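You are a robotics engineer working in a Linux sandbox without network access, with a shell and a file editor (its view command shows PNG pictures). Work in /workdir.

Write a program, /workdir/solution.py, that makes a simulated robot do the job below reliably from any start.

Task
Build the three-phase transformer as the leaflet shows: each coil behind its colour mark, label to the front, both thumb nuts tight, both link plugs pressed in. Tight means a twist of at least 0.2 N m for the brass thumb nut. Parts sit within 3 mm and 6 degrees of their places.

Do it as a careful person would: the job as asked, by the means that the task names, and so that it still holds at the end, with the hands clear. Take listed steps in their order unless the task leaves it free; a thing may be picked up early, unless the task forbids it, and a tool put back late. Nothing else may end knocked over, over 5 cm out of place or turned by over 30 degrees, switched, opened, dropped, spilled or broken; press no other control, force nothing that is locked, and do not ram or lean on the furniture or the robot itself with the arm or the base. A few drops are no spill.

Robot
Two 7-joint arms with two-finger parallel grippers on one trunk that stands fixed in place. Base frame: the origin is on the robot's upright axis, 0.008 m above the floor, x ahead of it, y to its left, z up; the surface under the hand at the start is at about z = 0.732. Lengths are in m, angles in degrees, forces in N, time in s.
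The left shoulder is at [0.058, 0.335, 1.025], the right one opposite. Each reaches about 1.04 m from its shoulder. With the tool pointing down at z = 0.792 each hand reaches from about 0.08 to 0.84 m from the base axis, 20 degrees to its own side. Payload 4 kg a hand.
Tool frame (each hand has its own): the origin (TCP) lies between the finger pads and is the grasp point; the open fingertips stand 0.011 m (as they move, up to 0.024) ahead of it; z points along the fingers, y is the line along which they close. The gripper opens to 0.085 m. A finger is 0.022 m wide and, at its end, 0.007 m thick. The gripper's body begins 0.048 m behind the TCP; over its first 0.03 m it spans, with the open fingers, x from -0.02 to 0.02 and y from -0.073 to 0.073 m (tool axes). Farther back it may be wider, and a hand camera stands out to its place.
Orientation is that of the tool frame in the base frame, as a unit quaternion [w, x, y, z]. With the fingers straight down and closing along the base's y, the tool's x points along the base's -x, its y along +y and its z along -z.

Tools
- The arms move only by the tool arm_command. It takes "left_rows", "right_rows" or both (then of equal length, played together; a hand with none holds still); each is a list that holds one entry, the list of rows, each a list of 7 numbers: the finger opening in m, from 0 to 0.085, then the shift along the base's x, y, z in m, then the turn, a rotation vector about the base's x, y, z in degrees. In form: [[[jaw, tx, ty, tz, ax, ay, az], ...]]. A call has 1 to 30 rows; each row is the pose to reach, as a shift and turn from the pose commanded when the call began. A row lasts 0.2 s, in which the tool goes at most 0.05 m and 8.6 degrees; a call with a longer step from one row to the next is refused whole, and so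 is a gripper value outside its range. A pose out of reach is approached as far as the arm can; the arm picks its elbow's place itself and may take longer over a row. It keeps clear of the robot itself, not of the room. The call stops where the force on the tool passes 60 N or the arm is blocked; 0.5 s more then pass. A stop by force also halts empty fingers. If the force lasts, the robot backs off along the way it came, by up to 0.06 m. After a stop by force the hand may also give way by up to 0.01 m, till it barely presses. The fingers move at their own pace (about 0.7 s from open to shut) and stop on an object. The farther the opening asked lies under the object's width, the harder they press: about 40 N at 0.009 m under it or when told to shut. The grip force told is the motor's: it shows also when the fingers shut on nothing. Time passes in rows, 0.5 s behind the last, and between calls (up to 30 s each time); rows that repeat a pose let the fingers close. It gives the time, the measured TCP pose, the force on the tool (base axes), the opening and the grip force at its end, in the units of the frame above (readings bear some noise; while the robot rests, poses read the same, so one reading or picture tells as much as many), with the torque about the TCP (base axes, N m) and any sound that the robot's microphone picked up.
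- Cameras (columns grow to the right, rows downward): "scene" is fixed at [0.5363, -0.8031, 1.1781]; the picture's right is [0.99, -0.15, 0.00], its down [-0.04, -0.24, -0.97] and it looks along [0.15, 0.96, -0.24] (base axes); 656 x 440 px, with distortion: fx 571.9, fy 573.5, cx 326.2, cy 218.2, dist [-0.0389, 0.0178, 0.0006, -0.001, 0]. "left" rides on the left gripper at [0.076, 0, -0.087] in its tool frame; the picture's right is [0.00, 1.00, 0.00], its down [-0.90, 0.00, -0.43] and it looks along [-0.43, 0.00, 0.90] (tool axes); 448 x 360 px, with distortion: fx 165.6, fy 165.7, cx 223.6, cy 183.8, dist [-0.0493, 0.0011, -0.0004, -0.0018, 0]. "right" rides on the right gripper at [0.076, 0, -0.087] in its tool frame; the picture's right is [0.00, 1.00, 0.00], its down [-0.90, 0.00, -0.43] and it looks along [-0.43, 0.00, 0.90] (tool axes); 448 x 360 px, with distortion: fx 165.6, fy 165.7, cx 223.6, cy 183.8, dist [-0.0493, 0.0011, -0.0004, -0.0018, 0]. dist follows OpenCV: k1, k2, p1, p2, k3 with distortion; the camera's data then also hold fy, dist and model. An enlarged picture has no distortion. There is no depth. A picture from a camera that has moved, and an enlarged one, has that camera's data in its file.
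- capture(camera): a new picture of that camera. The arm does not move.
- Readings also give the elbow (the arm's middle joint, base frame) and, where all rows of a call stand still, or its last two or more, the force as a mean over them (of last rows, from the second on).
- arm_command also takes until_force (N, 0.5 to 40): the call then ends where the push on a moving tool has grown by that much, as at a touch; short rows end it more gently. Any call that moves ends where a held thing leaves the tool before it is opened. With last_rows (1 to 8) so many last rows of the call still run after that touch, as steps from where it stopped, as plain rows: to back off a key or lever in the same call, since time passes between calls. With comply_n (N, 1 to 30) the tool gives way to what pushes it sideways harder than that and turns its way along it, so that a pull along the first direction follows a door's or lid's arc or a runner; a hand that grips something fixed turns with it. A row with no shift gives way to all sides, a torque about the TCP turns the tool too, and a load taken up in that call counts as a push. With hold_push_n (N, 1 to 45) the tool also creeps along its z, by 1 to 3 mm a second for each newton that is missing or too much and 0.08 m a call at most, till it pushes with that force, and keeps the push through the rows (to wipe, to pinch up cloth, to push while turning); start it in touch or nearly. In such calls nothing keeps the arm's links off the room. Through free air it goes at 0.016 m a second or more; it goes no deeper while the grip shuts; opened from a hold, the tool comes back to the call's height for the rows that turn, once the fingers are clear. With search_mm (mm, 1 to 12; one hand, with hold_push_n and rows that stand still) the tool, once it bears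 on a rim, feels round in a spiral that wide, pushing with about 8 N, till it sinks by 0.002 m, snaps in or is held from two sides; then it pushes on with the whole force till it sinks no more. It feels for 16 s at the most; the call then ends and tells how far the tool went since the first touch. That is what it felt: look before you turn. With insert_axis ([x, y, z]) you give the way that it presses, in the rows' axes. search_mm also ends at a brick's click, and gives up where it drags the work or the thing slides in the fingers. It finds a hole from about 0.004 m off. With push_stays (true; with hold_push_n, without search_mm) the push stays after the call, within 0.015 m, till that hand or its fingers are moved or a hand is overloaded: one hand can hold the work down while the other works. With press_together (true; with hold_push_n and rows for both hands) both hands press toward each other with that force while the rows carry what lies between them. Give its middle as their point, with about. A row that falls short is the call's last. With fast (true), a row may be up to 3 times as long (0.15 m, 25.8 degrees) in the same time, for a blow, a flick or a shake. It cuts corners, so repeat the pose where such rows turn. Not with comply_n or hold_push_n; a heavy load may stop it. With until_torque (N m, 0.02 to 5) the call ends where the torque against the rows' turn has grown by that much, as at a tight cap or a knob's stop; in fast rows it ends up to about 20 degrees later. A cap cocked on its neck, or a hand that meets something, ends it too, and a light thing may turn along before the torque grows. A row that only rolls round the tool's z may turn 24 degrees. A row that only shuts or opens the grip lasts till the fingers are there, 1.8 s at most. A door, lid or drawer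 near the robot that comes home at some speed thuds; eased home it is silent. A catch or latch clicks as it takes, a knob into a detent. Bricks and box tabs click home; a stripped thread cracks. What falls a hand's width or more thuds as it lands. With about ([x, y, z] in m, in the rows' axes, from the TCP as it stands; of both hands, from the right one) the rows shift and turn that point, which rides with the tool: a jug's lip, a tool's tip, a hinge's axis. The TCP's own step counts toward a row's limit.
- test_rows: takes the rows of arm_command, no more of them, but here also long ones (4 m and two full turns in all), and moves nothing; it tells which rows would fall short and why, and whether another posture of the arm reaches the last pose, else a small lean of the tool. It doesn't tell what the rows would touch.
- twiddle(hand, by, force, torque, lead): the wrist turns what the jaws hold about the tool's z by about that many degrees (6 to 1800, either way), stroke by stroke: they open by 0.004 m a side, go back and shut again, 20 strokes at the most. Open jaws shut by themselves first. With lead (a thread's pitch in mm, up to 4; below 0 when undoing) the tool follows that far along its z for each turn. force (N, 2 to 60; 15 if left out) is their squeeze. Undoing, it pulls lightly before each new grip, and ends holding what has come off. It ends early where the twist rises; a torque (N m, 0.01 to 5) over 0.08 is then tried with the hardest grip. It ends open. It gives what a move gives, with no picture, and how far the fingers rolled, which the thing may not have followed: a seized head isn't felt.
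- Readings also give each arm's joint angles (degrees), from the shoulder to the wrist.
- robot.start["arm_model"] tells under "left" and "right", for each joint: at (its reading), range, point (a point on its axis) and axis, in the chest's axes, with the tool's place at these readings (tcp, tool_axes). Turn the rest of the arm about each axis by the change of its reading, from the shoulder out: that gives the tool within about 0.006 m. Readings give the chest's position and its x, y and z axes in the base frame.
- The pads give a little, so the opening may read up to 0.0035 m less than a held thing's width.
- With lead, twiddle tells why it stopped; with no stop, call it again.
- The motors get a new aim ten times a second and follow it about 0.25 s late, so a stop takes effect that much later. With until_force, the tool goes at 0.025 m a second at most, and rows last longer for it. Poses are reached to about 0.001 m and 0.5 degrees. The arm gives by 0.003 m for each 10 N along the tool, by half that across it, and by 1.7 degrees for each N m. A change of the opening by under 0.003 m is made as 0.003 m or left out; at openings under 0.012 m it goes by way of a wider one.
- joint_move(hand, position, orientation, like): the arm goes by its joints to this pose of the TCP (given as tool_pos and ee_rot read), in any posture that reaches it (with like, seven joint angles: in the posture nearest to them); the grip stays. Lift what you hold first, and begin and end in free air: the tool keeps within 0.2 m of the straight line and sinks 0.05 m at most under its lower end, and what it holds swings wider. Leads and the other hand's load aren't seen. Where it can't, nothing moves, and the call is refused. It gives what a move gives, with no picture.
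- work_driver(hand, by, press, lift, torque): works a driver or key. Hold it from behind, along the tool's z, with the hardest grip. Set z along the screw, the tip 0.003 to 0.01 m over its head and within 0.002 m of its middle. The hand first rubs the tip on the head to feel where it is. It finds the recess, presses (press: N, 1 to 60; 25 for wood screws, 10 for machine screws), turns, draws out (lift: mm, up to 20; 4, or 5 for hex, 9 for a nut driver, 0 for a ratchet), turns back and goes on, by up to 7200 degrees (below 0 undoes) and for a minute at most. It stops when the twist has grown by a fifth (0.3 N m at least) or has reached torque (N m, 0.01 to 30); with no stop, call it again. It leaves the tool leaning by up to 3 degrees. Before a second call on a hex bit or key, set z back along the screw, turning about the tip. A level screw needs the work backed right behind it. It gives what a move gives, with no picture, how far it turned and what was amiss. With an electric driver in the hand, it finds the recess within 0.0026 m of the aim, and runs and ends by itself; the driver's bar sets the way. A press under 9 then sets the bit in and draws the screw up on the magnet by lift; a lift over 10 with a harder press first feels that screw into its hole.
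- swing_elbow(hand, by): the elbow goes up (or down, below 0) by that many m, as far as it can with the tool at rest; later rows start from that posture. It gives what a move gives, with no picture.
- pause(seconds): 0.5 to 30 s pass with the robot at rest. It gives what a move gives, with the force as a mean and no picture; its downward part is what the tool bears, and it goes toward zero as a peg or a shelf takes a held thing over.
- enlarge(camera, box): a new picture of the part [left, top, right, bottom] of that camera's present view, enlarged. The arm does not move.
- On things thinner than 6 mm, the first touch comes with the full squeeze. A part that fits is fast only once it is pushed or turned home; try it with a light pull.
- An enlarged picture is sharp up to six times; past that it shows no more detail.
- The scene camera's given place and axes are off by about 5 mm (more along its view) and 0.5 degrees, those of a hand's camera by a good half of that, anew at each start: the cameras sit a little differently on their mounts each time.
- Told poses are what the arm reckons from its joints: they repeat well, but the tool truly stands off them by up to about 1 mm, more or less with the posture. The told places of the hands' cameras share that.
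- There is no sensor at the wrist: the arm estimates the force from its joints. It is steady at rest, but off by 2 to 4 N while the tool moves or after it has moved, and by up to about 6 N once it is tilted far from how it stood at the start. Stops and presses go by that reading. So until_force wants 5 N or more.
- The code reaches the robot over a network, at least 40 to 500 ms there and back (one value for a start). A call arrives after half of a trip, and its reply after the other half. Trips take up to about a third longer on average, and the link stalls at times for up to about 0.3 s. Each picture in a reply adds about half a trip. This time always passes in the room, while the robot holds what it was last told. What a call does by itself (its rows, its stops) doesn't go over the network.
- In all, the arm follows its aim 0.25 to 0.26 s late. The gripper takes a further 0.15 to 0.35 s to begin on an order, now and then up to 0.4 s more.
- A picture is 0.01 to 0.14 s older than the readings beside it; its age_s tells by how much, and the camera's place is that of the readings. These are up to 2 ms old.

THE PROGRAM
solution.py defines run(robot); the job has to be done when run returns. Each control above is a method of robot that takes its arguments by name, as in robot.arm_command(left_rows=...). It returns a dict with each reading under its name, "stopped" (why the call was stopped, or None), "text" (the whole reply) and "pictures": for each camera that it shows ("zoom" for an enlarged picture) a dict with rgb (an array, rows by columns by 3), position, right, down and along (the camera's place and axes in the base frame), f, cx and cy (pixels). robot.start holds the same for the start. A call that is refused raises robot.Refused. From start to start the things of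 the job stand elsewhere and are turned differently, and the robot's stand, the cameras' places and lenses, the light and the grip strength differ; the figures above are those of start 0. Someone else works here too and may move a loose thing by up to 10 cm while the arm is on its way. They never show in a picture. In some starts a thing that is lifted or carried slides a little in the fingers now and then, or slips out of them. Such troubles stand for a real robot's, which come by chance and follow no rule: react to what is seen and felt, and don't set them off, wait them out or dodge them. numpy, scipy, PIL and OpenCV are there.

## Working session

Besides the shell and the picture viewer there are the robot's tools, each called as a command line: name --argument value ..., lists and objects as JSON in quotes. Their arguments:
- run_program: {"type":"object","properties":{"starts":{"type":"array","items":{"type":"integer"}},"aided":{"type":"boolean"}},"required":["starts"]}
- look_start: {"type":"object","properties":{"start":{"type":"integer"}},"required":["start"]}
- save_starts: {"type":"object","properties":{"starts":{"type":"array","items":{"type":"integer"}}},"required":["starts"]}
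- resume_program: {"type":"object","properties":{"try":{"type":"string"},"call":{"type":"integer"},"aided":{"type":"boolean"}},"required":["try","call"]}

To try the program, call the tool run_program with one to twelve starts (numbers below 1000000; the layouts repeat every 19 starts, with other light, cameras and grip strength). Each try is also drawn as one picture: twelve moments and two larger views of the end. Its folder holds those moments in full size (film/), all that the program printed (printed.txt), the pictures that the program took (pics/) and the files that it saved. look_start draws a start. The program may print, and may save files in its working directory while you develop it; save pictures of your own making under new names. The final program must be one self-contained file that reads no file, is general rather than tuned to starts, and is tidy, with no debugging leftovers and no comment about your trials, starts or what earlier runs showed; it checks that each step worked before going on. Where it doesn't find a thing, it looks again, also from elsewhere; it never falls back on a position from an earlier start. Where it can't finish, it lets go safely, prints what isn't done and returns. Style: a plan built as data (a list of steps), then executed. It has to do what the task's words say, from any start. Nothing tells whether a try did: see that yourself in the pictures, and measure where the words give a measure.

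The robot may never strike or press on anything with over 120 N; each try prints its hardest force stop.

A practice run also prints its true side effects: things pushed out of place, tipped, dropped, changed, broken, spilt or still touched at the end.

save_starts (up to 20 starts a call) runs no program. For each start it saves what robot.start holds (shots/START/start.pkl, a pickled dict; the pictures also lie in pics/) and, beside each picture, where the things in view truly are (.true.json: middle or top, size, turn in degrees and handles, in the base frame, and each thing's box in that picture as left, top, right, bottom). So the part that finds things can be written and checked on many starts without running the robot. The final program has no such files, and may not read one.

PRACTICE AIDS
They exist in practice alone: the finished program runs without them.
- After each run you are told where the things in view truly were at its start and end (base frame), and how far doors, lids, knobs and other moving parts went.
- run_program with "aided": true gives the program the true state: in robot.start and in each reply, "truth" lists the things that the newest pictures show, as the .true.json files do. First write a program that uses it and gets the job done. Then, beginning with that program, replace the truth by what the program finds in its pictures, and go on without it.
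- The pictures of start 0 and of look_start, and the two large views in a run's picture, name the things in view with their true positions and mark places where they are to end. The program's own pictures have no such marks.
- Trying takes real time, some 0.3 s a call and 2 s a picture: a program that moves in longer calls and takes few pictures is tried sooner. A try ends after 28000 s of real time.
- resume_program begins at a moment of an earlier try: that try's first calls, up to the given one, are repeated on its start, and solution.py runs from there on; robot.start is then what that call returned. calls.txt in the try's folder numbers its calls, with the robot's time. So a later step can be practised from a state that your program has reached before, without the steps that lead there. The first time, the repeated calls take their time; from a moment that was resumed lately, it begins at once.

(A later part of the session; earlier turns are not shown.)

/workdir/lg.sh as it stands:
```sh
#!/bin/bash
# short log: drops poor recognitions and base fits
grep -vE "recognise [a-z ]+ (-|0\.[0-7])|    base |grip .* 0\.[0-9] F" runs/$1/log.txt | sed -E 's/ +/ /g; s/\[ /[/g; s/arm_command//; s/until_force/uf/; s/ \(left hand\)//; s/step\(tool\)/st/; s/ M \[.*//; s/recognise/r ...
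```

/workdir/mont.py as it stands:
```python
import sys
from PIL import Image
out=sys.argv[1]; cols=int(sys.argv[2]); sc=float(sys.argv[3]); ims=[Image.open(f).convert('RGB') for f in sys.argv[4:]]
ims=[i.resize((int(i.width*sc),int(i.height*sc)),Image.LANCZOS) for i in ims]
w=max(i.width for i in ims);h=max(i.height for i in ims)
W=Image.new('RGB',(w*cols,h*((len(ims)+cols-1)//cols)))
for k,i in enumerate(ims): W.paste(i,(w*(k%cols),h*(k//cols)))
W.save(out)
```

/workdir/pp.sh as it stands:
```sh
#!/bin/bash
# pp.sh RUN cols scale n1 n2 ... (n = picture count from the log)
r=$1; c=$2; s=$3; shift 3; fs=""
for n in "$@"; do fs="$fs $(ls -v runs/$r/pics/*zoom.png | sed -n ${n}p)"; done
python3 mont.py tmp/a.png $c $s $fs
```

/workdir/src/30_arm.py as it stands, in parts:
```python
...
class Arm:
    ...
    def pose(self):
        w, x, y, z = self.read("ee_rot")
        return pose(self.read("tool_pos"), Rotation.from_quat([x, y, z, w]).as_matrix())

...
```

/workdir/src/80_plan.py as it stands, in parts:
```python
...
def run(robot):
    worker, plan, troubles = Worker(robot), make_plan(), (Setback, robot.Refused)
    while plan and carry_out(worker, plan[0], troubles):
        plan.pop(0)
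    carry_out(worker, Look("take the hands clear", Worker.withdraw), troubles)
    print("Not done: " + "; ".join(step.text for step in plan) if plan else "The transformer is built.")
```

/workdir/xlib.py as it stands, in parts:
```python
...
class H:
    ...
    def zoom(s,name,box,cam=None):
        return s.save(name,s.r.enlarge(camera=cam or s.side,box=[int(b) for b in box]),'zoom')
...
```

```bash
cd /workdir && f(){ ./lg.sh $1 200 | awk "/$2/{f=1} f" | grep -vE "sits|nut gap" | head -$3 | sed -E "s/'hand': '(left|right)', //; s/np.float64//; s/, 'lead': 1.0//; s/\| stop: None \|//"; }; f 016_start14 "run the right" 16; echo; f 016_start0 "put the right" 40
```

```text
[232 p103 t648] ===== run the right nut down
[234 p104 t655] fol nut 1.75 col 0.94 st [-0.2 0. -0.9 -2. 1.2 -0. ] err [-0.2 -0.9 -0.2] dyaw 170 tilt 2/2
[236 p105 t658] fol nut 1.82 col 0.96 st [-0.6 -0.3 0. -2.3 1. -0. ] err [-0.6 -0.8 -0.2] dyaw 170 tilt 3/2
[238 p105 t721] twiddle {'by': 720}  {'fingers rolled': 720.0, 'strokes': 6} [719.9 289.1 889.9] F [0.8, 0.2, 1.1]
[239 p106 t721] fol nut 1.82 col 0.96 st [-0.4 -0.5 -2.2 -2.3 1. -0. ] err [0.2 -0.6 0. ] dyaw 169 tilt 3/2
[241 p106 t784] twiddle {'by': 720}  {'fingers rolled': 720.0, 'strokes': 6} [719.7 289.7 890. ] F [1.4, 0.3, 0.9]
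[242 p107 t784] fol nut 1.81 col 0.96 st [0.1 -0.3 -1.9 -2.4 1. -0. ] err [0.4 -0.6 -0. ] dyaw 170 tilt 3/2
[244 p107 t847] twiddle {'by': 720}  {'fingers rolled': 720.0, 'strokes': 6} [720.4 289.2 891. ] F [1.8, 0.1, 3.7]
[245 p108 t847] fol nut 1.85 col 0.97 st [-0. -0.6 -1.9 -2.2 1. -5.9] err [-0.4 -0.4 -0.1] dyaw 176 tilt 2/2
[247 p108 t910] twiddle {'by': 720}  {'fingers rolled': 720.0, 'strokes': 6} [720.2 289. 889.5] F [1.9, 0.8, 0.9]
[248 p109 t910] fol nut 1.83 col 0.97 st [-0.3 -0. -2.2 -2.3 1. 0. ] err [-0.6 -0.7 0.1] dyaw 170 tilt 2/2
[250 p109 t973] twiddle {'by': 720}  {'fingers rolled': 720.0, 'strokes': 6} [720. 289.2 889.8] F [0.2, 0.4, 1.8]
[251 p110 t973] fol nut 1.84 col 0.98 st [0. -0.4 -1.9 -2.4 1.1 -4. ] err [-0.4 -0.6 0. ] dyaw 174 tilt 3/2
[253 p110 t1036] twiddle {'by': 720}  {'fingers rolled': 720.0, 'strokes': 6} [719.9 289.8 892.6] F [2.0, 1.4, 1.9]
[254 p111 t1036] fol nut 1.81 col 0.96 st [-0.9 -0.4 -1.8 -2.4 1. -0. ] err [-0.1 -0.4 -0.2] dyaw 170 tilt 3/2
[256 p111 t1099] twiddle {'by': 720}  {'fingers rolled': 720.0, 'strokes': 6} [720.2 289.4 888.6] F [0.3, 2.0, 2.5]

[214 p86 t603] ===== put the right nut on its stud
[222 p90 t639] rec nut 1.60 col 0.95 err [0.2 0. 0.5] dyaw -155 tilt 0/0
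[222 p90 t639] rec nut 1.22 col 0.88 err [-1.6 -2.2 6.4] dyaw 157 tilt 90/0
[222 p90 t639] leg left last tips [2.1 3.6 3.9] w 0.026000000000000002 | pick lean 8 roll -16 tipped 0 | put lean 7 roll -104 3.1s
[224 p91 t671] fol nut 1.81 col 0.99 st [-0.2 -0.1 0. -0.1 -0. -0. ] err [-0. 0.2 0.4] dyaw -155 tilt 0/0
[227 p91 t679] grip 14.0 -> 25.9 39.4 F [-0.9 0.8 1. ]
[231 p93 t686] fol nut 1.79 col 0.94 st [-0. 0.1 0.3 -0.6 0.8 -0.1] err [0.1 -0.5 0.6] dyaw -155 tilt 1/2
[235 p96 t690] fol nut 1.76 col 0.92 st [0.3 -0. -0.3 0.1 0.6 0. ] err [0.6 -0.7 0.5] dyaw -155 tilt 1/1
[238 p97 t696]  {'uf': 8} | stop: row 5: TOUCH | [747.7 284.4 890.8] F [-0.3, 0.7, 1.9]
[238 p97 t696] sink 8 gap 1.2 [-0.3 0.7 1.9]
[241 p98 t699] fol nut 1.66 col 0.95 st [-0.2 0.2 0.6 1. 2.5 0. ] err [0.5 -0.2 0.3] dyaw -158 tilt 3/2
[241 p98 t699] ===== run the right nut down
[243 p99 t704] fol nut 1.75 col 0.94 st [-0. -0.2 -0. -2.2 1.1 -3.5] err [0.5 -0.4 0.3] dyaw -167 tilt 2/2
[245 p100 t707] fol nut 1.81 col 0.97 st [0. -0.3 -0.3 -2.2 1.1 -0. ] err [0.7 -0.4 0.6] dyaw -170 tilt 2/2
[247 p100 t782] twiddle {'by': 720}  {'fingers rolled': 720.0, 'strokes': 8} [745.8 277.2 889.7] F [-0.3, 0.2, -0.3]
[248 p101 t782] fol nut 1.79 col 0.98 st [-0. -0.1 0.7 -0.1 0.5 -0. ] err [-0.2 -0.6 -0.1] dyaw -132 tilt 0/0
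[250 p101 t854] twiddle {'by': 720} | stop: it turns too hard, or the strokes slip, at about 0.43 N m | {'fingers rolled': 245.0, 'strokes': 9} [745.8 277.3 888.1] F [-0.5
[250 p101 t854] TEXT ['fingers rolled: 245.0', 'strokes: 9', 'stopped: it turns too hard, or the strokes slip, at about 0.43 N m']
[251 p102 t854] fol nut 1.61 col 0.78 st [0.1 -0.2 0.2 0.2 0.2 0. ] err [-0.3 -0.7 0.1] dyaw 109 tilt 0/0
[253 p102 t884] twiddle {'by': 720} | stop: it turns too hard, or the strokes slip, at about 0.43 N m | {'fingers rolled': 37.0, 'strokes': 4} [745.8 277.2 887.3] F [-0.4,
[253 p102 t884] TEXT ['fingers rolled: 37.0', 'strokes: 4', 'stopped: it turns too hard, or the strokes slip, at about 0.43 N m']
[254 p103 t884] fol nut 1.61 col 0.78 st [0.2 0.2 0.2 0.1 0.2 -0. ] err [-0.4 -0.4 -0.2] dyaw 137 tilt 0/0
[256 p103 t915] twiddle {'by': 720} | stop: it turns too hard, or the strokes slip, at about 0.47 N m | {'fingers rolled': 36.0, 'strokes': 4} [744.8 278.1 885.2] F [-1.6,
[256 p103 t915] TEXT ['fingers rolled: 36.0', 'strokes: 4', 'stopped: it turns too hard, or the strokes slip, at about 0.47 N m']
[257 p104 t915] fol nut 1.51 col 0.66 st [0. -0.1 -0.3 -0.1 0.1 0.9] err [-0.5 -0.4 0.1] dyaw 149 tilt 0/0
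[259 p104 t947] twiddle {'by': 720} | stop: it turns too hard, or the strokes slip, at about 0.41 N m | {'fingers rolled': 65.0, 'strokes': 4} [745.6 277.5 887.2] F [-1.2,
[259 p104 t947] TEXT ['fingers rolled: 65.0', 'strokes: 4', 'stopped: it turns too hard, or the strokes slip, at about 0.41 N m']
[260 p105 t947] fol nut 1.32 col 0.46 st [-0.5 -0.1 -0.2 0.1 0.1 -0. ] err [-0.3 -0.9 0. ] dyaw -172 tilt 0/0
[262 p105 t976] twiddle {'by': 720} | stop: it turns too hard, or the strokes slip, at about 0.43 N m | {'fingers rolled': 16.0, 'strokes': 4} [745.9 277.5 888.2] F [-0.9,
[262 p105 t976] TEXT ['fingers rolled: 16.0', 'strokes: 4', 'stopped: it turns too hard, or the strokes slip, at about 0.43 N m']
[263 p106 t976] fol nut 1.62 col 0.79 st [0.2 0.2 0.3 0.2 0.2 0. ] err [-0.3 -0.6 -0.4] dyaw -157 tilt 0/0
[265 p106 t1007] twiddle {'by': 720} | stop: it turns too hard, or the strokes slip, at about 0.48 N m | {'fingers rolled': 39.0, 'strokes': 4} [745.8 277.3 886.8] F [-1.5
[265 p106 t1007] TEXT ['fingers rolled: 39.0', 'strokes: 4', 'stopped: it turns too hard, or the strokes slip, at about 0.48 N m']
[266 p107 t1007] fol nut 1.58 col 0.76 st [-0.1 0.1 -0.1 0.1 0.1 0. ] err [-0.2 -0.6 -0.4] dyaw -133 tilt 0/0
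[268 p107 t1037] twiddle {'by': 720} | stop: it turns too hard, or the strokes slip, at about 0.52 N m | {'fingers rolled': 30.0, 'strokes': 4} [745.5 277.4 887.4] F [-1.2
[268 p107 t1037] TEXT ['fingers rolled: 30.0', 'strokes: 4', 'stopped: it turns too hard, or the strokes slip, at about 0.52 N m']
[269 p108 t1037] fol nut 1.61 col 0.78 st [0.1 -0.2 -0.1 0.2 0.1 0. ] err [-0.4 -0.7 -0.4] dyaw -127 tilt 0/0
[270 p108 t1039] PRINT Could not run the right nut down: the thumb nut doesn't run down
[275 p109 t1049] fol nut 1.75 col 0.97 st [0.4 0.2 -0.3 -0.1 0.6 0. ] err [-0.1 -0.9 -0.2] dyaw -127 tilt 1/0
[277 p110 t1051] fol nut 1.79 col 0.99 st [0. -0.2 -0.3 -0. 0.5 0. ] err [0. -0.7 0.1] dyaw -127 tilt 1/0
```

```bash
cd /workdir && for s in 0 10 11 16; do echo "== $s"; grep -E "nut gap|=====.*nut|twiddle" runs/016_start$s/log.txt | sed -E "s/.*nut gap/g/; s/.*===== (\w+) the (\w+).*/\n[\1 \2]/; s/.*rolled': ([0-9]+).*/(\1)/" | tr '\n' ' ' | cut -c1-700; echo;  grep -A40 "put the clamp" runs/016_start$s/log.txt | grep -E "clamp bar|sits|sink|leg" | grep -v recog | sed -E 's/ +/ /g; s/at \[[^]]*\]//; s/step\(tool\) \[[^]]*\]//' | head -12| cut -c1-140; done
```

```text
== 0
 [put left]  [run left] g 7.2 g 7.3 (720) g 5.1 (720) g 3.1 (720) g 1.4 (213) g 0.5  [put right]  [run right] g 7.7 g 8.0 (720) g 5.3 (245) g 4.5 (37) g 4.2 (36) g 4.4 (65) g 4.4 (16) g 4.0 (39) g 4.0 (30) g 4.0 g 4.2 g 4.5 (15) g 4.4 (33) g 4.2 (30) g 3.7 (15) g 3.8 (36) g 4.0 (57) g 3.8 (9) g 3.9 (15) g 3.6 g 4.0 g 4.1 (29) g 3.8 (30) g 3.9 (47) g 4.0 (39) g 3.9 (29) g 3.8 (22) g 3.6 (36) g 3.8 (29) g 3.8 g 3.5 g 4.0 (9) g 4.1 (15) g 3.6 (27) g 3.7 (23) g 3.6 (15) g 3.6 (29) g 3.5 (15) g 3.6 (45) g 3.6 g 3.6 g 4.1 (29) g 3.9 (23) g 3.7 (27) g 3.4 (15) g 3.5 (16) g 3.5 (22) g 3.3 (29) g 3.4 (15) g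 3.5 g 3.5 g 3.8 (24) g 3.8 (29) g 3.6 (29) g 3.6 (8) g 3.5 (30) g 3.4 (22) g 3.4 (29) g 3.5 (3

[146 p60 t278] ===== put the clamp bar over the yoke
[150 p62 t286] leg left last tips [ 0.6 -0. 3.3] w 0.033 | pick lean 8 roll -20 tipped 0 | put lean 7 roll -81 1.3s
[152 p63 t294] follow clamp bar 1.94 col 1.00   err [0.2 0.3 0.1] dyaw 180 tilt 0/0
[160 p65 t309] follow clamp bar 1.28 col 0.36   err [ 0. -0.8 -1.2] dyaw -180 tilt 1/0
[164 p68 t312] follow clamp bar 1.28 col 0.36   err [-0.1 -0.5 -0.5] dyaw -180 tilt 0/0
[167 p69 t316] sink 8 gap -0.4 [-0.2 -0.7 1.2]
[170 p70 t319] follow clamp bar 1.88 col 0.93   err [ 0.3 -0.2 0.2] dyaw -180 tilt 0/0
[170 p70 t319] sits True [-0.4 0.3 1.1 -0.4 -0.3 0.1]
[174 p72 t326] leg left last tips [-0.5 -0. 8.6] w 0.026000000000000002 | pick lean 21 roll -107 tipped 8 | put lean 15 roll -119 5.3s
[191 p79 t375] sink 8 gap -0.1 [-0.3 0.3 1.2]
[194 p80 t379] sits True [ 0.2 0.3 0.4 -0.5 -0.6 -29.9]
[197 p81 t386] sits True [ 0. 0.5 0.7 0.4 -0.3 77.8]
== 10
 [put left]  [run left] g 6.9 g 7.1 (720) g 5.3 (720) g 3.3 (720) g 1.4 (217) g 0.4  [put right]  [run right] g 1.8 g 0.9  [tighten right] g 0.8 g 1.0 (700) g 0.2 (367) g -1.1  [tighten left] g 0.3 g 0.9 (11) g 0.7 [394 p139 t1273] ===== make sure that the right thumb nut is still tight g -1.1 g -1.1 (220) g -1.7 

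[236 p85 t524] ===== put the clamp bar over the yoke
[240 p87 t532] leg right last tips [0. 0. 7.5] w 0.033 | pick lean 30 roll 36 tipped 0 | put lean 30 roll 45 3.1s
[258 p94 t586] follow clamp bar 1.84 col 0.84   err [-0.4 0.9 -1. ] dyaw 180 tilt 0/0
[265 p96 t599] follow clamp bar 1.34 col 0.36   err [-0.7 0.2 -0.9] dyaw -180 tilt 0/0
[269 p99 t602] follow clamp bar 1.30 col 0.36   err [-0.6 0.7 -1. ] dyaw -180 tilt 0/0
[272 p100 t607] sink 8 gap -0.5 [-3.1 -1.5 8.1]
[275 p101 t611] follow clamp bar 1.76 col 0.81   err [-0.7 -0.1 -1.1] dyaw -180 tilt 0/0
[275 p101 t611] sits True [ 0.4 -0.4 0.6 0.3 -0.1 180. ]
[282 p103 t626] leg left last tips [-5.5 3.2 9.5] w 0.026000000000000002 | pick lean 30 roll -145 tipped 0 | put lean 30 roll 150 5.5s
[301 p110 t697] sink 8 gap 0.3 [1.6 0.4 2.2]
[304 p111 t701] sits True [ -0.2 0.5 0.6 -0. -0.1 -89.9]
[307 p112 t709] sits True [ -0.2 -0. 0.4 0.5 -0.3 103.7]
== 11
 [put left]  [run left] g 6.6 g 6.8 (720) g 4.8 (720) g 2.6 (654) g 1.1  [put right]  [run right] g 7.1 g 7.2 (720) g 4.9 (720) g 3.1 (720) g 0.8  [tighten right] g 1.2 g 1.2 (31) g 1.3  [tighten left] g 0.8 g 1.0 (203) g 0.7 [244 p98 t861] ===== make sure that the right thumb nut is still tight g 1.2 g 1.4 (17) g 1.3 

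[119 p52 t226] ===== put the clamp bar over the yoke
[123 p54 t234] leg left last tips [ 0. -0. 3.2] w 0.033 | pick lean 0 roll 85 tipped 0 | put lean 0 roll -85 1.3s
[125 p55 t245] follow clamp bar 1.91 col 0.96   err [-0.4 1.2 -0.9] dyaw -179 tilt 0/0
[133 p57 t262] follow clamp bar 1.28 col 0.37   err [-1.1 1. 0.9] dyaw -180 tilt 0/0
[137 p60 t265] follow clamp bar 1.28 col 0.38   err [-0.8 0.8 -0.2] dyaw -180 tilt 0/0
[140 p61 t270] sink 8 gap 1.6 [-0.2 -0.6 -0.4]
[143 p62 t274] follow clamp bar 1.92 col 0.94   err [-0.6 0.1 -1.3] dyaw 180 tilt 0/0
[143 p62 t274] sits True [ 0.6 0.1 0.5 0.1 0.4 -0. ]
[147 p64 t281] leg left last tips [-0. -0. 4.5] w 0.026000000000000002 | pick lean 0 roll -7 tipped 0 | put lean 0 roll 114 7.0s
[164 p71 t342] sink 8 gap 0.6 [0.2 0.6 0.1]
[167 p72 t346] sits True [ -0.1 0.4 0.5 -0.2 0.4 -92.5]
[169 p73 t352] sits True [ 0.4 0.1 0.1 0.2 0. 78.4]
== 16
 [put left]  [run left] g 7.1 g 7.3 (720) g 5.1 (720) g 3.1 (720) g 0.9  [put right]  [run right] g 7.3 g 7.5 (720) g 5.1 (720) g 3.0 (720) g 1.1  [tighten right] g 1.0 g 1.2 (97) g 1.6  [tighten left] g 1.0 g 1.2 (27) g 1.1 [255 p101 t926] ===== make sure that the right thumb nut is still tight g 0.7 g 1.5 (202) g 1.3 

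[130 p55 t264] ===== put the clamp bar over the yoke
[134 p57 t272] leg left last tips [ 0. -0. 3.2] w 0.033 | pick lean 0 roll 59 tipped 0 | put lean 0 roll 90 1.4s
[136 p58 t283] follow clamp bar 1.93 col 0.98   err [ 0.2 0.1 -1.9] dyaw -0 tilt 0/0
[143 p60 t296] follow clamp bar 1.34 col 0.38   err [ 0.1 -0.3 0. ] dyaw -0 tilt 0/0
[147 p63 t300] follow clamp bar 1.22 col 0.37   err [ 0.2 -0.3 0.9] dyaw -0 tilt 0/0
[150 p64 t306] sink 8 gap 1.8 [-0.7 1.4 3. ]
[153 p65 t310] follow clamp bar 1.94 col 0.95   err [ 0.1 -0.4 -1. ] dyaw -0 tilt 0/0
[153 p65 t310] sits True [ -0.1 0.2 0.8 -0.7 0.2 -179.9]
[157 p67 t318] leg left last tips [-0. -0. 4.5] w 0.026000000000000002 | pick lean 0 roll 14 tipped 0 | put lean 0 roll 110 6.3s
[174 p74 t380] sink 8 gap 0.5 [-1.8 1.5 1.5]
[177 p75 t384] sits True [-0. 0.3 0.7 0. 0.4 89.9]
[179 p76 t390] sits True [ 0. 0.1 0.6 0.5 0.3 79.2]
```

```bash
cd /workdir && ls runs/016_start0/film | head -20; ./pp.sh 016_start0 3 0.6 96 97 98 99 103 109
```

```text
00_0s.png
01_42s.png
02_116s.png
03_172s.png
04_268s.png
05_390s.png
06_782s.png
07_1173s.png
08_1491s.png
09_1775s.png
10_2248s.png
11_2572s.png
```

View /workdir/tmp/a.png

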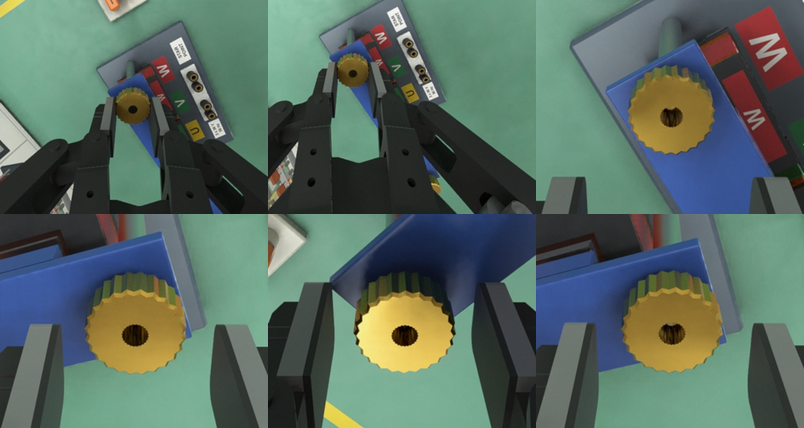

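```bash
cd /workdir && cat > sec.sh <<'EOF'
#!/bin/bash
# sec.sh RUN from-regex to-regex [maxlines] [width]
./lg.sh $1 260 | awk "/$2/{f=1} f&&/$3/{exit} f" | grep -vE "nut gap" | sed -E "s/'hand': '(left|right)', //; s/np.float64//; s/, 'lead': 1.0//; s/\| stop: None \|//; s/; the commanded pose.*//; s/0000+[0-9]//" | head -${4:-60} | cut -c1-${5:-170}
EOF
chmod +x sec.sh; ./sec.sh 016_start10 "put the green" "put the red" 60; echo; ./sec.sh 016_start0 "put the green" "put the red" 12;  echo; ./sec.sh 016_start16 "put the green" "put the red" 8
```

```text
[49 p22 t94] ===== put the green coil on its limb
[53 p24 t101] rec green coil 1.53 col 0.56 err [1. 0.6 -0.1] dyaw 0 tilt 0/0
[53 p24 t101] leg left via [513.4 342.9 749.8] tilt 0 tips [-0. 0.5 4.8] w 0.052 | pick lean 15 roll -4 tipped 0 | put lean 15 roll 46 7.6s
[55 p25 t115] fol green coil 1.56 col 0.62 st [-0.1 0. -0.2 0.1 0.1 0. ] err [0.9 0.6 0.1] dyaw 0 tilt 0/0
[58 p25 t123] grip 40.0 -> 55.0 37.9 F [2.4 -1.8 0.1]
[58 p25 t123] PRINT Could not put the green coil on its limb: the fingers missed the green coil
[64 p27 t132] rec green coil 1.53 col 0.55 err [0.6 0.4 -0.1] dyaw -0 tilt 0/0
[64 p27 t132] leg left via [513.4 342.9 749.8] tilt 0 tips [-0. -3.1 18.1] w 0.052 | pick lean 15 roll 176 tipped 0 | put lean 15 roll -44 5.9s
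[67 p28 t148] fol green coil 1.68 col 0.69 st [-0.4 -0.2 0. -0. -0.1 0.1] err [0.9 0.1 -0. ] dyaw -0 tilt 0/0
[70 p28 t156] grip 40.0 -> 51.5 39.4 F [0.8 -1.3 -1.3]
[75 p30 t168] fol green coil 1.48 col 0.56 st [0.3 0.2 -0.2 -0.1 0.3 -0.1] err [0.8 0.4 -0.3] dyaw 0 tilt 0/0
[77 p30 t174]  {'uf': 6} | stop: row 13: TOUCH | [519.3 337.7 787.3] F [0.5, 0.6, -2.1]
[83 p32 t183] rec green coil 1.39 col 0.47 err [1. 1. -0.8] dyaw 0 tilt 0/0
[83 p32 t183] leg left last tips [0. -0. 5.4] w 0.052 | pick lean 0 roll 45 tipped 0 | put lean 0 roll -81 0.7s
[85 p33 t190] fol green coil 1.80 col 0.81 st [-0.1 0.1 -0.2 -0.1 0. -0. ] err [1. 0.9 -0.6] dyaw 0 tilt 0/0
[88 p33 t197] grip 40.0 -> 51.2 39.5 F [1.3 -0.8 0.9]
[90 p33 t203]  {} | stop: row 15: the held thing left the tool | [638.7 162. 879.2] F [-0.4, 1.7, -2.2]
[90 p33 t203] PRINT Could not put the green coil on its limb: a move ended early (stopped in row 15: the held thing left the tool
[108 p41 t234] survey
[112 p43 t241] rec green coil 1.22 col 0.40 err [0.9 0.3 -0.1] dyaw -1 tilt 90/90
[112 p43 t241] leg left via [515.4 342.4 749.8] tilt 0 tips [-0. 17.8 15.7] w 0.052 | pick lean 30 roll 65 tipped 0 | put lean 60 roll -105 6.4s
[114 p44 t256] fol green coil 1.79 col 0.79 st [-0.4 -0.1 0.8 0. 0.2 -0.1] err [0.5 -0.3 -0.6] dyaw -0 tilt 90/90
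[117 p44 t263] grip 40.0 -> 59.2 36.6 F [0. 2.5 0.8]
[117 p44 t263] PRINT Could not put the green coil on its limb: the fingers missed the green coil
[123 p46 t274] rec green coil 1.24 col 0.35 err [0.6 1.1 -0.6] dyaw -0 tilt 90/90
[123 p46 t274] leg left via [515.4 342.4 749.8] tilt 0 tips [0. -5.9 29.4] w 0.052 | pick lean 30 roll 64 tipped 0 | put lean 60 roll -108 6.3s
[125 p47 t288] fol green coil 1.79 col 0.80 st [-0.7 -0.3 0.3 0.1 0.1 0. ] err [-0. 0.6 -0.5] dyaw -0 tilt 90/90
[128 p47 t295] grip 40.0 -> 51.5 39.8 F [0.5 3.1 -1.2]
[131 p47 t304]  {} | stop: row 6: the held thing left the tool | [523.7 364.4 849.6] F [2.4, 2.0, 1.0]
[131 p47 t304] PRINT Could not put the green coil on its limb: a move ended early (stopped in row 6: the held thing left the tool
[138 p49 t317] rec green coil 1.49 col 0.57 err [1.6 0.9 -0.5] dyaw 0 tilt 0/0
[138 p49 t317] leg left last tips [0. -0. 5.4] w 0.052 | pick lean 0 roll -6 tipped 0 | put lean 0 roll 99 0.6s
[140 p50 t323] fol green coil 1.71 col 0.74 st [-0.5 0.2 0. 0.2 0.1 0. ] err [1.1 0.7 -0.6] dyaw 0 tilt 0/0
[143 p50 t331] grip 40.0 -> 51.5 38.9 F [0.3 0.8 -0.5]
[145 p50 t336]  {} | stop: row 13: the held thing left the tool | [658.4 135.5 881. ] F [-0.9, 1.2, -0.6]
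[145 p50 t336] PRINT Could not put the green coil on its limb: a move ended early (stopped in row 13: the held thing left the tool
[151 p52 t346] rec green coil 1.21 col 0.37 err [1.1 0.9 -0.6] dyaw 90 tilt 180/0
[151 p52 t346] leg left via [497.3 323.5 775.8] tilt 90 tips [0. 0. 26.] w 0.052 | pick lean 45 roll 81 tipped 0 | put lean 45 roll 47 6.9s
[154 p53 t365] fol green coil 1.28 col 0.34 st [-0.4 -0.4 1. 0.2 -0.2 0. ] err [0.3 0.2 -0.9] dyaw 90 tilt 180/0
[157 p53 t372] grip 40.0 -> 51.5 39.9 F [1.6 2. 1.1]
[161 p55 t379] fol green coil 0.83 col -0.00 st [-2.9 -0. 0.2 0.2 -4. 0.1] err [0.4 -0.4 -1.1] dyaw 91 tilt 94/86
[163 p55 t385]  {'uf': 6} | stop: row 12: TOUCH | [505.7 332.2 791.5] F [0.4, -1.3, -3.2]
[169 p57 t395] rec green coil 1.17 col 0.46 err [0.8 0.2 -0.4] dyaw 3 tilt 90/90
[169 p57 t395] leg left last tips [-8.3 0. 36.9] w 0.052 | pick lean 52 roll 48 tipped 0 | put lean 37 roll 97 6.0s
[171 p58 t409] fol green coil 1.45 col 0.53 st [-0.7 0.4 0.2 -0.2 -0.2 0.1] err [0.8 -0.3 -1.1] dyaw 8 tilt 90/90
[174 p58 t416] grip 40.0 -> 51.5 39.5 F [-3.3 -2.4 1.1]
[179 p60 t425] fol green coil 1.52 col 0.65 st [0.4 0.2 -0.2 -0.1 0.2 0.3] err [0.7 0. -1.1] dyaw -0 tilt 1/1
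[183 p63 t428] fol green coil 1.51 col 0.63 st [0.2 -0. -0.2 0. 0. -0.1] err [0.2 -0.1 -0.4] dyaw 1 tilt 0/0
[186 p64 t435]  {'uf': 8} | stop: row 17: TOUCH | [706.6 90. 840.6] F [2.6, 0.7, -2.1]
[186 p64 t435] sink 8 gap -1.2 [2.6 0.7 -2.1]
[189 p65 t439] fol green coil 1.01 col 0.05 st [0.1 -0. 0.3 0.3 0.1 -0.3] err [1.1 0.2 -0.7] dyaw -0 tilt 0/0
[189 p65 t439] sits True [0. -0.1 -0.7 -0.5 0. 0.4]

[48 p22 t87] ===== put the green coil on its limb
[52 p24 t95] rec green coil 1.47 col 0.51 err [0.2 0. 0.7] dyaw -0 tilt 0/0
[52 p24 t95] leg left via [498.7 255.8 732.6] tilt 0 tips [-0. 7.9 7. ] w 0.052 | pick lean 23 roll 4 tipped 0 | put lean 23 roll 52 8.3s
[54 p25 t109] fol green coil 1.50 col 0.52 st [-0.1 -0.1 -0. 0.1 -0.1 -0. ] err [0. 0.1 0.7] dyaw -0 tilt 0/0
[57 p25 t116] grip 40.0 -> 56.7 37.3 F [-0.1 1. 3.1]
[57 p25 t116] PRINT Could not put the green coil on its limb: the fingers missed the green coil
[63 p27 t124] rec green coil 1.48 col 0.52 err [0.3 -0.4 0.8] dyaw -0 tilt 0/0
[63 p27 t124] leg left via [498.7 255.8 732.6] tilt 0 tips [0. -2.6 32.3] w 0.052 | pick lean 23 roll 4 tipped 0 | put lean 23 roll 53 6.0s
[65 p28 t136] fol green coil 1.44 col 0.47 st [0.2 0.2 -0.1 -0. -0.1 -0.1] err [0.5 -0.5 1. ] dyaw -0 tilt 0/0
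[68 p28 t142] grip 40.0 -> 51.6 40.2 F [-1.6 0.9 0.4]
[73 p30 t151] fol green coil 1.09 col 0.16 st [0.3 -0. -0.3 0.1 0.1 0. ] err [0.2 0.2 -0. ] dyaw 0 tilt 0/0
[75 p30 t156]  {'uf': 6} | stop: row 13: TOUCH | [491.8 248.7 783.6] F [-1.0, 0.6, -2.4]

[48 p22 t96] ===== put the green coil on its limb
[52 p24 t105] rec green coil 1.46 col 0.48 err [-0.3 0.5 -0.5] dyaw 0 tilt 0/0
[52 p24 t105] leg left last tips [2.7 -0. 5.6] w 0.052 | pick lean 8 roll -64 tipped 0 | put lean 7 roll -90 2.4s
[54 p25 t115] fol green coil 1.67 col 0.69 st [-0.1 0.2 0.1 0. -0.1 -0. ] err [-0.5 0.4 -0.6] dyaw 1 tilt 0/0
[57 p25 t122] grip 40.0 -> 52.8 39.9 F [-1.7 2.2 1.1]
[59 p25 t126]  {} | stop: row 1: the held thing left the tool | [701.8 672.8 823.9] F [0.6, 1.5, 1.6]
[59 p25 t126] PRINT Could not put the green coil on its limb: a move ended early (stopped in row 1: the held thing left the tool
[65 p27 t136] rec green coil 1.49 col 0.53 err [-0.1 0.2 -0.5] dyaw -0 tilt 0/0
```

```bash
cd /workdir && ./sec.sh 016_start17 "put the green" "put the red" 80 150
```

```text
[49 p22 t94] ===== put the green coil on its limb
[53 p24 t102] rec green coil 1.51 col 0.57 err [-0.8 0.1 -2.5] dyaw -0 tilt 0/0
[53 p24 t102] leg left via [482.5 187.8 747.8] tilt 0 tips [-0. 5.2 13.3] w 0.052 | pick lean 23 roll 38 tipped 0 | put lean 22 roll 39 12.7s
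[55 p25 t122] fol green coil 1.50 col 0.51 st [0. 0. 0.3 0.1 -0.1 0. ] err [-0.7 0.1 -2.7] dyaw -0 tilt 0/0
[58 p25 t129] grip 40.0 -> 51.8 38.6 F [3.1 0.4 1.7]
[61 p25 t139]  {} | stop: row 6: the held thing left the tool | [479.6 187.5 840.3] F [-0.6, 1.2, 1.2]
[61 p25 t139] PRINT Could not put the green coil on its limb: a move ended early (stopped in row 6: the held thing left the tool
[79 p33 t170] survey
[83 p35 t178] rec green coil 1.74 col 0.75 err [-0.4 0.4 -1.9] dyaw 180 tilt 180/180
[83 p35 t178] leg left via [481.3 142.6 773.8] tilt 90 tips [-0. 14.5 40.5] w 0.052 | pick lean 45 roll 2 tipped 0 | put lean 45 roll -49 10.7s
[85 p36 t199] fol green coil 1.62 col 0.62 st [0.1 0.3 0.1 -0.1 -0. -0.1] err [-0.4 0.1 -1.9] dyaw 180 tilt 180/180
[88 p36 t206] grip 40.0 -> 53.1 38.8 F [-0.5 1.4 4.6]
[93 p38 t215] fol green coil 1.09 col 0.10 st [-0.5 0.2 0.1 0. -0.2 -0. ] err [-1. 1.6 -1. ] dyaw 180 tilt 90/90
[95 p38 t220]  {'uf': 6} | stop: row 13: TOUCH | [472.8 166.8 774.4] F [-0.6, 0.4, -2.6]
[101 p40 t231] rec green coil 0.99 col 0.19 err [-0.4 1.2 -1.6] dyaw 180 tilt 90/90
[113 p46 t256] survey
[117 p48 t264] rec green coil 1.10 col 0.26 err [-0.6 1.4 -1.6] dyaw 179 tilt 90/90
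[117 p48 t264] leg left via [482.5 187.8 747.8] tilt 0 tips [0. -14.5 11.5] w 0.052 | pick lean 45 roll -49 tipped 0 | put lean 45 roll -51 10.8s
[119 p49 t283] fol green coil 0.76 col 0.12 st [-0.3 -0.4 0.2 -0.3 0.1 -0.2] err [-0.3 1.8 -1.5] dyaw 180 tilt 90/90
[119 p49 t283] PRINT Could not put the green coil on its limb: the green coil has moved
[125 p51 t295] rec green coil 1.06 col 0.20 err [-0.5 1.2 -2.2] dyaw 180 tilt 90/90
[125 p51 t295] leg left via [482.5 187.8 747.8] tilt 0 tips [0. -14.5 11.5] w 0.052 | pick lean 45 roll -48 tipped 0 | put lean 45 roll -51 9.5s
[127 p52 t313] fol green coil 0.75 col 0.11 st [-1. -0.3 -0.2 0. -0.1 -0. ] err [-0.4 1.8 -1.3] dyaw 180 tilt 90/90
[127 p52 t313] PRINT Could not put the green coil on its limb: the green coil has moved
[133 p54 t324] rec green coil 1.04 col 0.20 err [-0.5 1.2 -1.8] dyaw 179 tilt 90/90
[145 p60 t349] survey
[149 p62 t357] rec green coil 1.01 col 0.20 err [-0.3 1. -2.1] dyaw 179 tilt 90/90
[153 p64 t365] rec green coil 1.29 col 0.36 err [-0.5 0.9 -2.1] dyaw 180 tilt 90/90
[153 p64 t365] leg left via [482.5 187.8 747.8] tilt 0 tips [0. -14.5 11.5] w 0.052 | pick lean 45 roll -48 tipped 0 | put lean 45 roll -51 11.0s
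[155 p65 t384] fol green coil 0.77 col 0.14 st [-1.1 -0.4 -0. -0. -0.1 -0. ] err [-0.4 1.8 -1.3] dyaw 180 tilt 90/90
[155 p65 t384] PRINT Could not put the green coil on its limb: the green coil has moved
[161 p67 t395] rec green coil 0.98 col 0.18 err [-0.7 1. -1.6] dyaw 180 tilt 90/90
[173 p73 t421] survey
[177 p75 t429] rec green coil 1.04 col 0.19 err [-0.6 0.9 -2.2] dyaw 180 tilt 90/90
[189 p81 t452] rec green coil 0.81 col 0.46 err [234.7 -98.7 22.6] dyaw 149 tilt 180/90
[193 p83 t461] rec green coil 0.85 col 0.27 err [223.9 -58.7 41.8] dyaw -29 tilt 157/90
[197 p85 t472] rec green coil 0.93 col 0.20 err [243.5 -37.2 2.2] dyaw -28 tilt 153/90
[197 p85 t472] rec green coil 0.87 col 0.19 err [244.1 -44.9 12.9] dyaw -30 tilt 144/90
[201 p87 t482] rec green coil 0.93 col 0.50 err [252.8 3.7 22.4] dyaw -30 tilt 180/90
[201 p87 t482] PRINT Could not put the green coil on its limb: no loose green coil is in sight
[207 p89 t496] rec green coil 1.10 col 0.22 err [-0.4 0.9 -2.5] dyaw 180 tilt 90/90
[207 p89 t496] leg left via [482.5 187.8 747.8] tilt 0 tips [0. -14.5 11.5] w 0.052 | pick lean 45 roll -48 tipped 0 | put lean 45 roll -51 10.4s
[209 p90 t515] fol green coil 0.89 col 0.14 st [-1.3 -0.4 -0.2 0.2 1.3 -0. ] err [-0.3 1.8 -1.3] dyaw 179 tilt 89/90
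[212 p90 t523] grip 40.0 -> 53.1 38.8 F [-0.9 -0.8 3.5]
[216 p92 t529] fol green coil 0.68 col 0.10 st [-0.8 0.1 1.8 -0.1 0.5 0.2] err [-0.3 -1.4 -2. ] dyaw 179 tilt 1/179
[218 p92 t535]  {'uf': 6} | stop: row 12: TOUCH | [482.4 188.7 776.8] F [-1.0, -0.3, -0.7]
[224 p94 t546] rec green coil 1.60 col 0.63 err [-0.4 0.1 -1.8] dyaw -1 tilt 180/180
[224 p94 t546] leg left via [507.2 196.6 773.8] tilt 90 tips [0. -14.5 40.5] w 0.052 | pick lean 45 roll -52 tipped 0 | put lean 45 roll 38 10.6s
[226 p95 t564] fol green coil 1.72 col 0.72 st [1.4 0.6 0.4 0.1 0.1 -0.1] err [-0.6 -1.3 -1.1] dyaw -0 tilt 180/180
[229 p95 t571] grip 40.0 -> 53.1 38.6 F [-0.2 1.5 2.6]
[234 p97 t580] fol green coil 1.51 col 0.59 st [-0.5 0.1 0. 0.1 0. -0.2] err [-0.9 0.2 -1.8] dyaw 0 tilt 90/91
[236 p97 t586]  {'uf': 6} | stop: row 12: TOUCH | [482.4 187.9 774.3] F [-1.7, 0.2, -1.8]
[242 p99 t596] rec green coil 1.06 col 0.20 err [-0.1 -0. -2.2] dyaw 1 tilt 90/90
[242 p99 t596] leg left via [482.5 187.8 747.8] tilt 0 tips [0. -14.5 11.5] w 0.052 | pick lean 45 roll 39 tipped 0 | put lean 45 roll 39 11.0s
[244 p100 t616] fol green coil 1.53 col 0.70 st [-0. -0.7 0.3 -0. -0.2 0.1] err [-0.1 0.8 -2.4] dyaw 1 tilt 90/90
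[247 p100 t623] grip 40.0 -> 51.8 39.0 F [1.7 0. 1.4]
[251 p102 t631] fol green coil 1.46 col 0.50 st [2. 0.2 0.8 -0.5 -0.6 -0. ] err [-1.7 0.3 -0.7] dyaw -0 tilt 1/1
[253 p102 t637]  {'uf': 6} | stop: row 12: TOUCH | [481.8 187.7 777.2] F [-1.0, 0.4, 0.1]
[259 p104 t647] rec green coil 1.42 col 0.49 err [-0.3 0.1 -1.1] dyaw -0 tilt 0/0
[259 p104 t647] leg left last tips [0. -0. 5.4] w 0.052 | pick lean 0 roll -52 tipped 0 | put lean 0 roll -83 1.1s
[261 p105 t655] fol green coil 1.73 col 0.73 st [0.1 0.3 0.5 -0. -0.2 -0.1] err [-0.6 -0.1 -1.6] dyaw 0 tilt 0/0
[264 p105 t662] grip 40.0 -> 51.2 39.1 F [-0.3 -0.5 0.4]
[268 p107 t668] fol green coil 0.90 col 0.45 st [3.5 -1. 13.3 -1.4 -4.4 0.5] err [1.4 -3.8 5.2] dyaw -1 tilt 9/8
[270 p108 t672]  {} | stop: row 6: the arm was blocked | [675.7 133.6 885.2] F [-4.5, 2.3, -4.0]
[270 p108 t672] PRINT Could not put the green coil on its limb: a move ended early (stopped in row 6: the arm was blocked
[274 p110 t679] fol green coil 0.92 col 0.47 st [0.1 -0.1 0.4 0.1 0.4 -0.1] err [1.9 -1.5 5.9] dyaw -0 tilt 0/3
[276 p110 t684]  {'uf': 6} | stop: row 10: TOUCH | [479.4 191.9 796.2] F [-0.9, 2.0, -0.2]
[282 p112 t694] rec green coil 1.41 col 0.48 err [-0.8 0.4 -1.8] dyaw -0 tilt 0/0
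[282 p112 t694] leg left last tips [0. -0. 5.4] w 0.052 | pick lean 0 roll 128 tipped 0 | put lean 0 roll 97 1.2s
[285 p113 t705] fol green coil 1.82 col 0.82 st [-0.3 -0.3 -0. 0.1 0. -0.1] err [-1. -0. -1.8] dyaw -0 tilt 0/0
[288 p113 t712] grip 40.0 -> 51.5 39.4 F [-0.1 1.4 -0.1]
[289 p113 t715]  {} | stop: row 9: the held thing left the tool | [479.5 190. 834.5] F [-0.4, 1.1, 2.2]
[289 p113 t715] PRINT Could not put the green coil on its limb: a move ended early (stopped in row 9: the held thing left the tool
[289 p113 t715] ===== take the hands clear
```

```bash
cd /workdir && python3 - <<'EOF'
import glob,re,subprocess
def pic(r,n): 
    fs=sorted(glob.glob(f'runs/{r}/pics/*zoom.png'),key=lambda f:int(re.findall(r'(\d+)_zoom',f)[0])); return fs[n-1]
L=[pic('016_start17',n) for n in (35,36,39,40,49,99,100,107)]+[pic('016_start10',n) for n in (43,44,51,52,53,57,58,65)]
subprocess.run(['python3','mont.py','tmp/a.png','4','0.8']+L)
EOF
```

```text
(no output)
```

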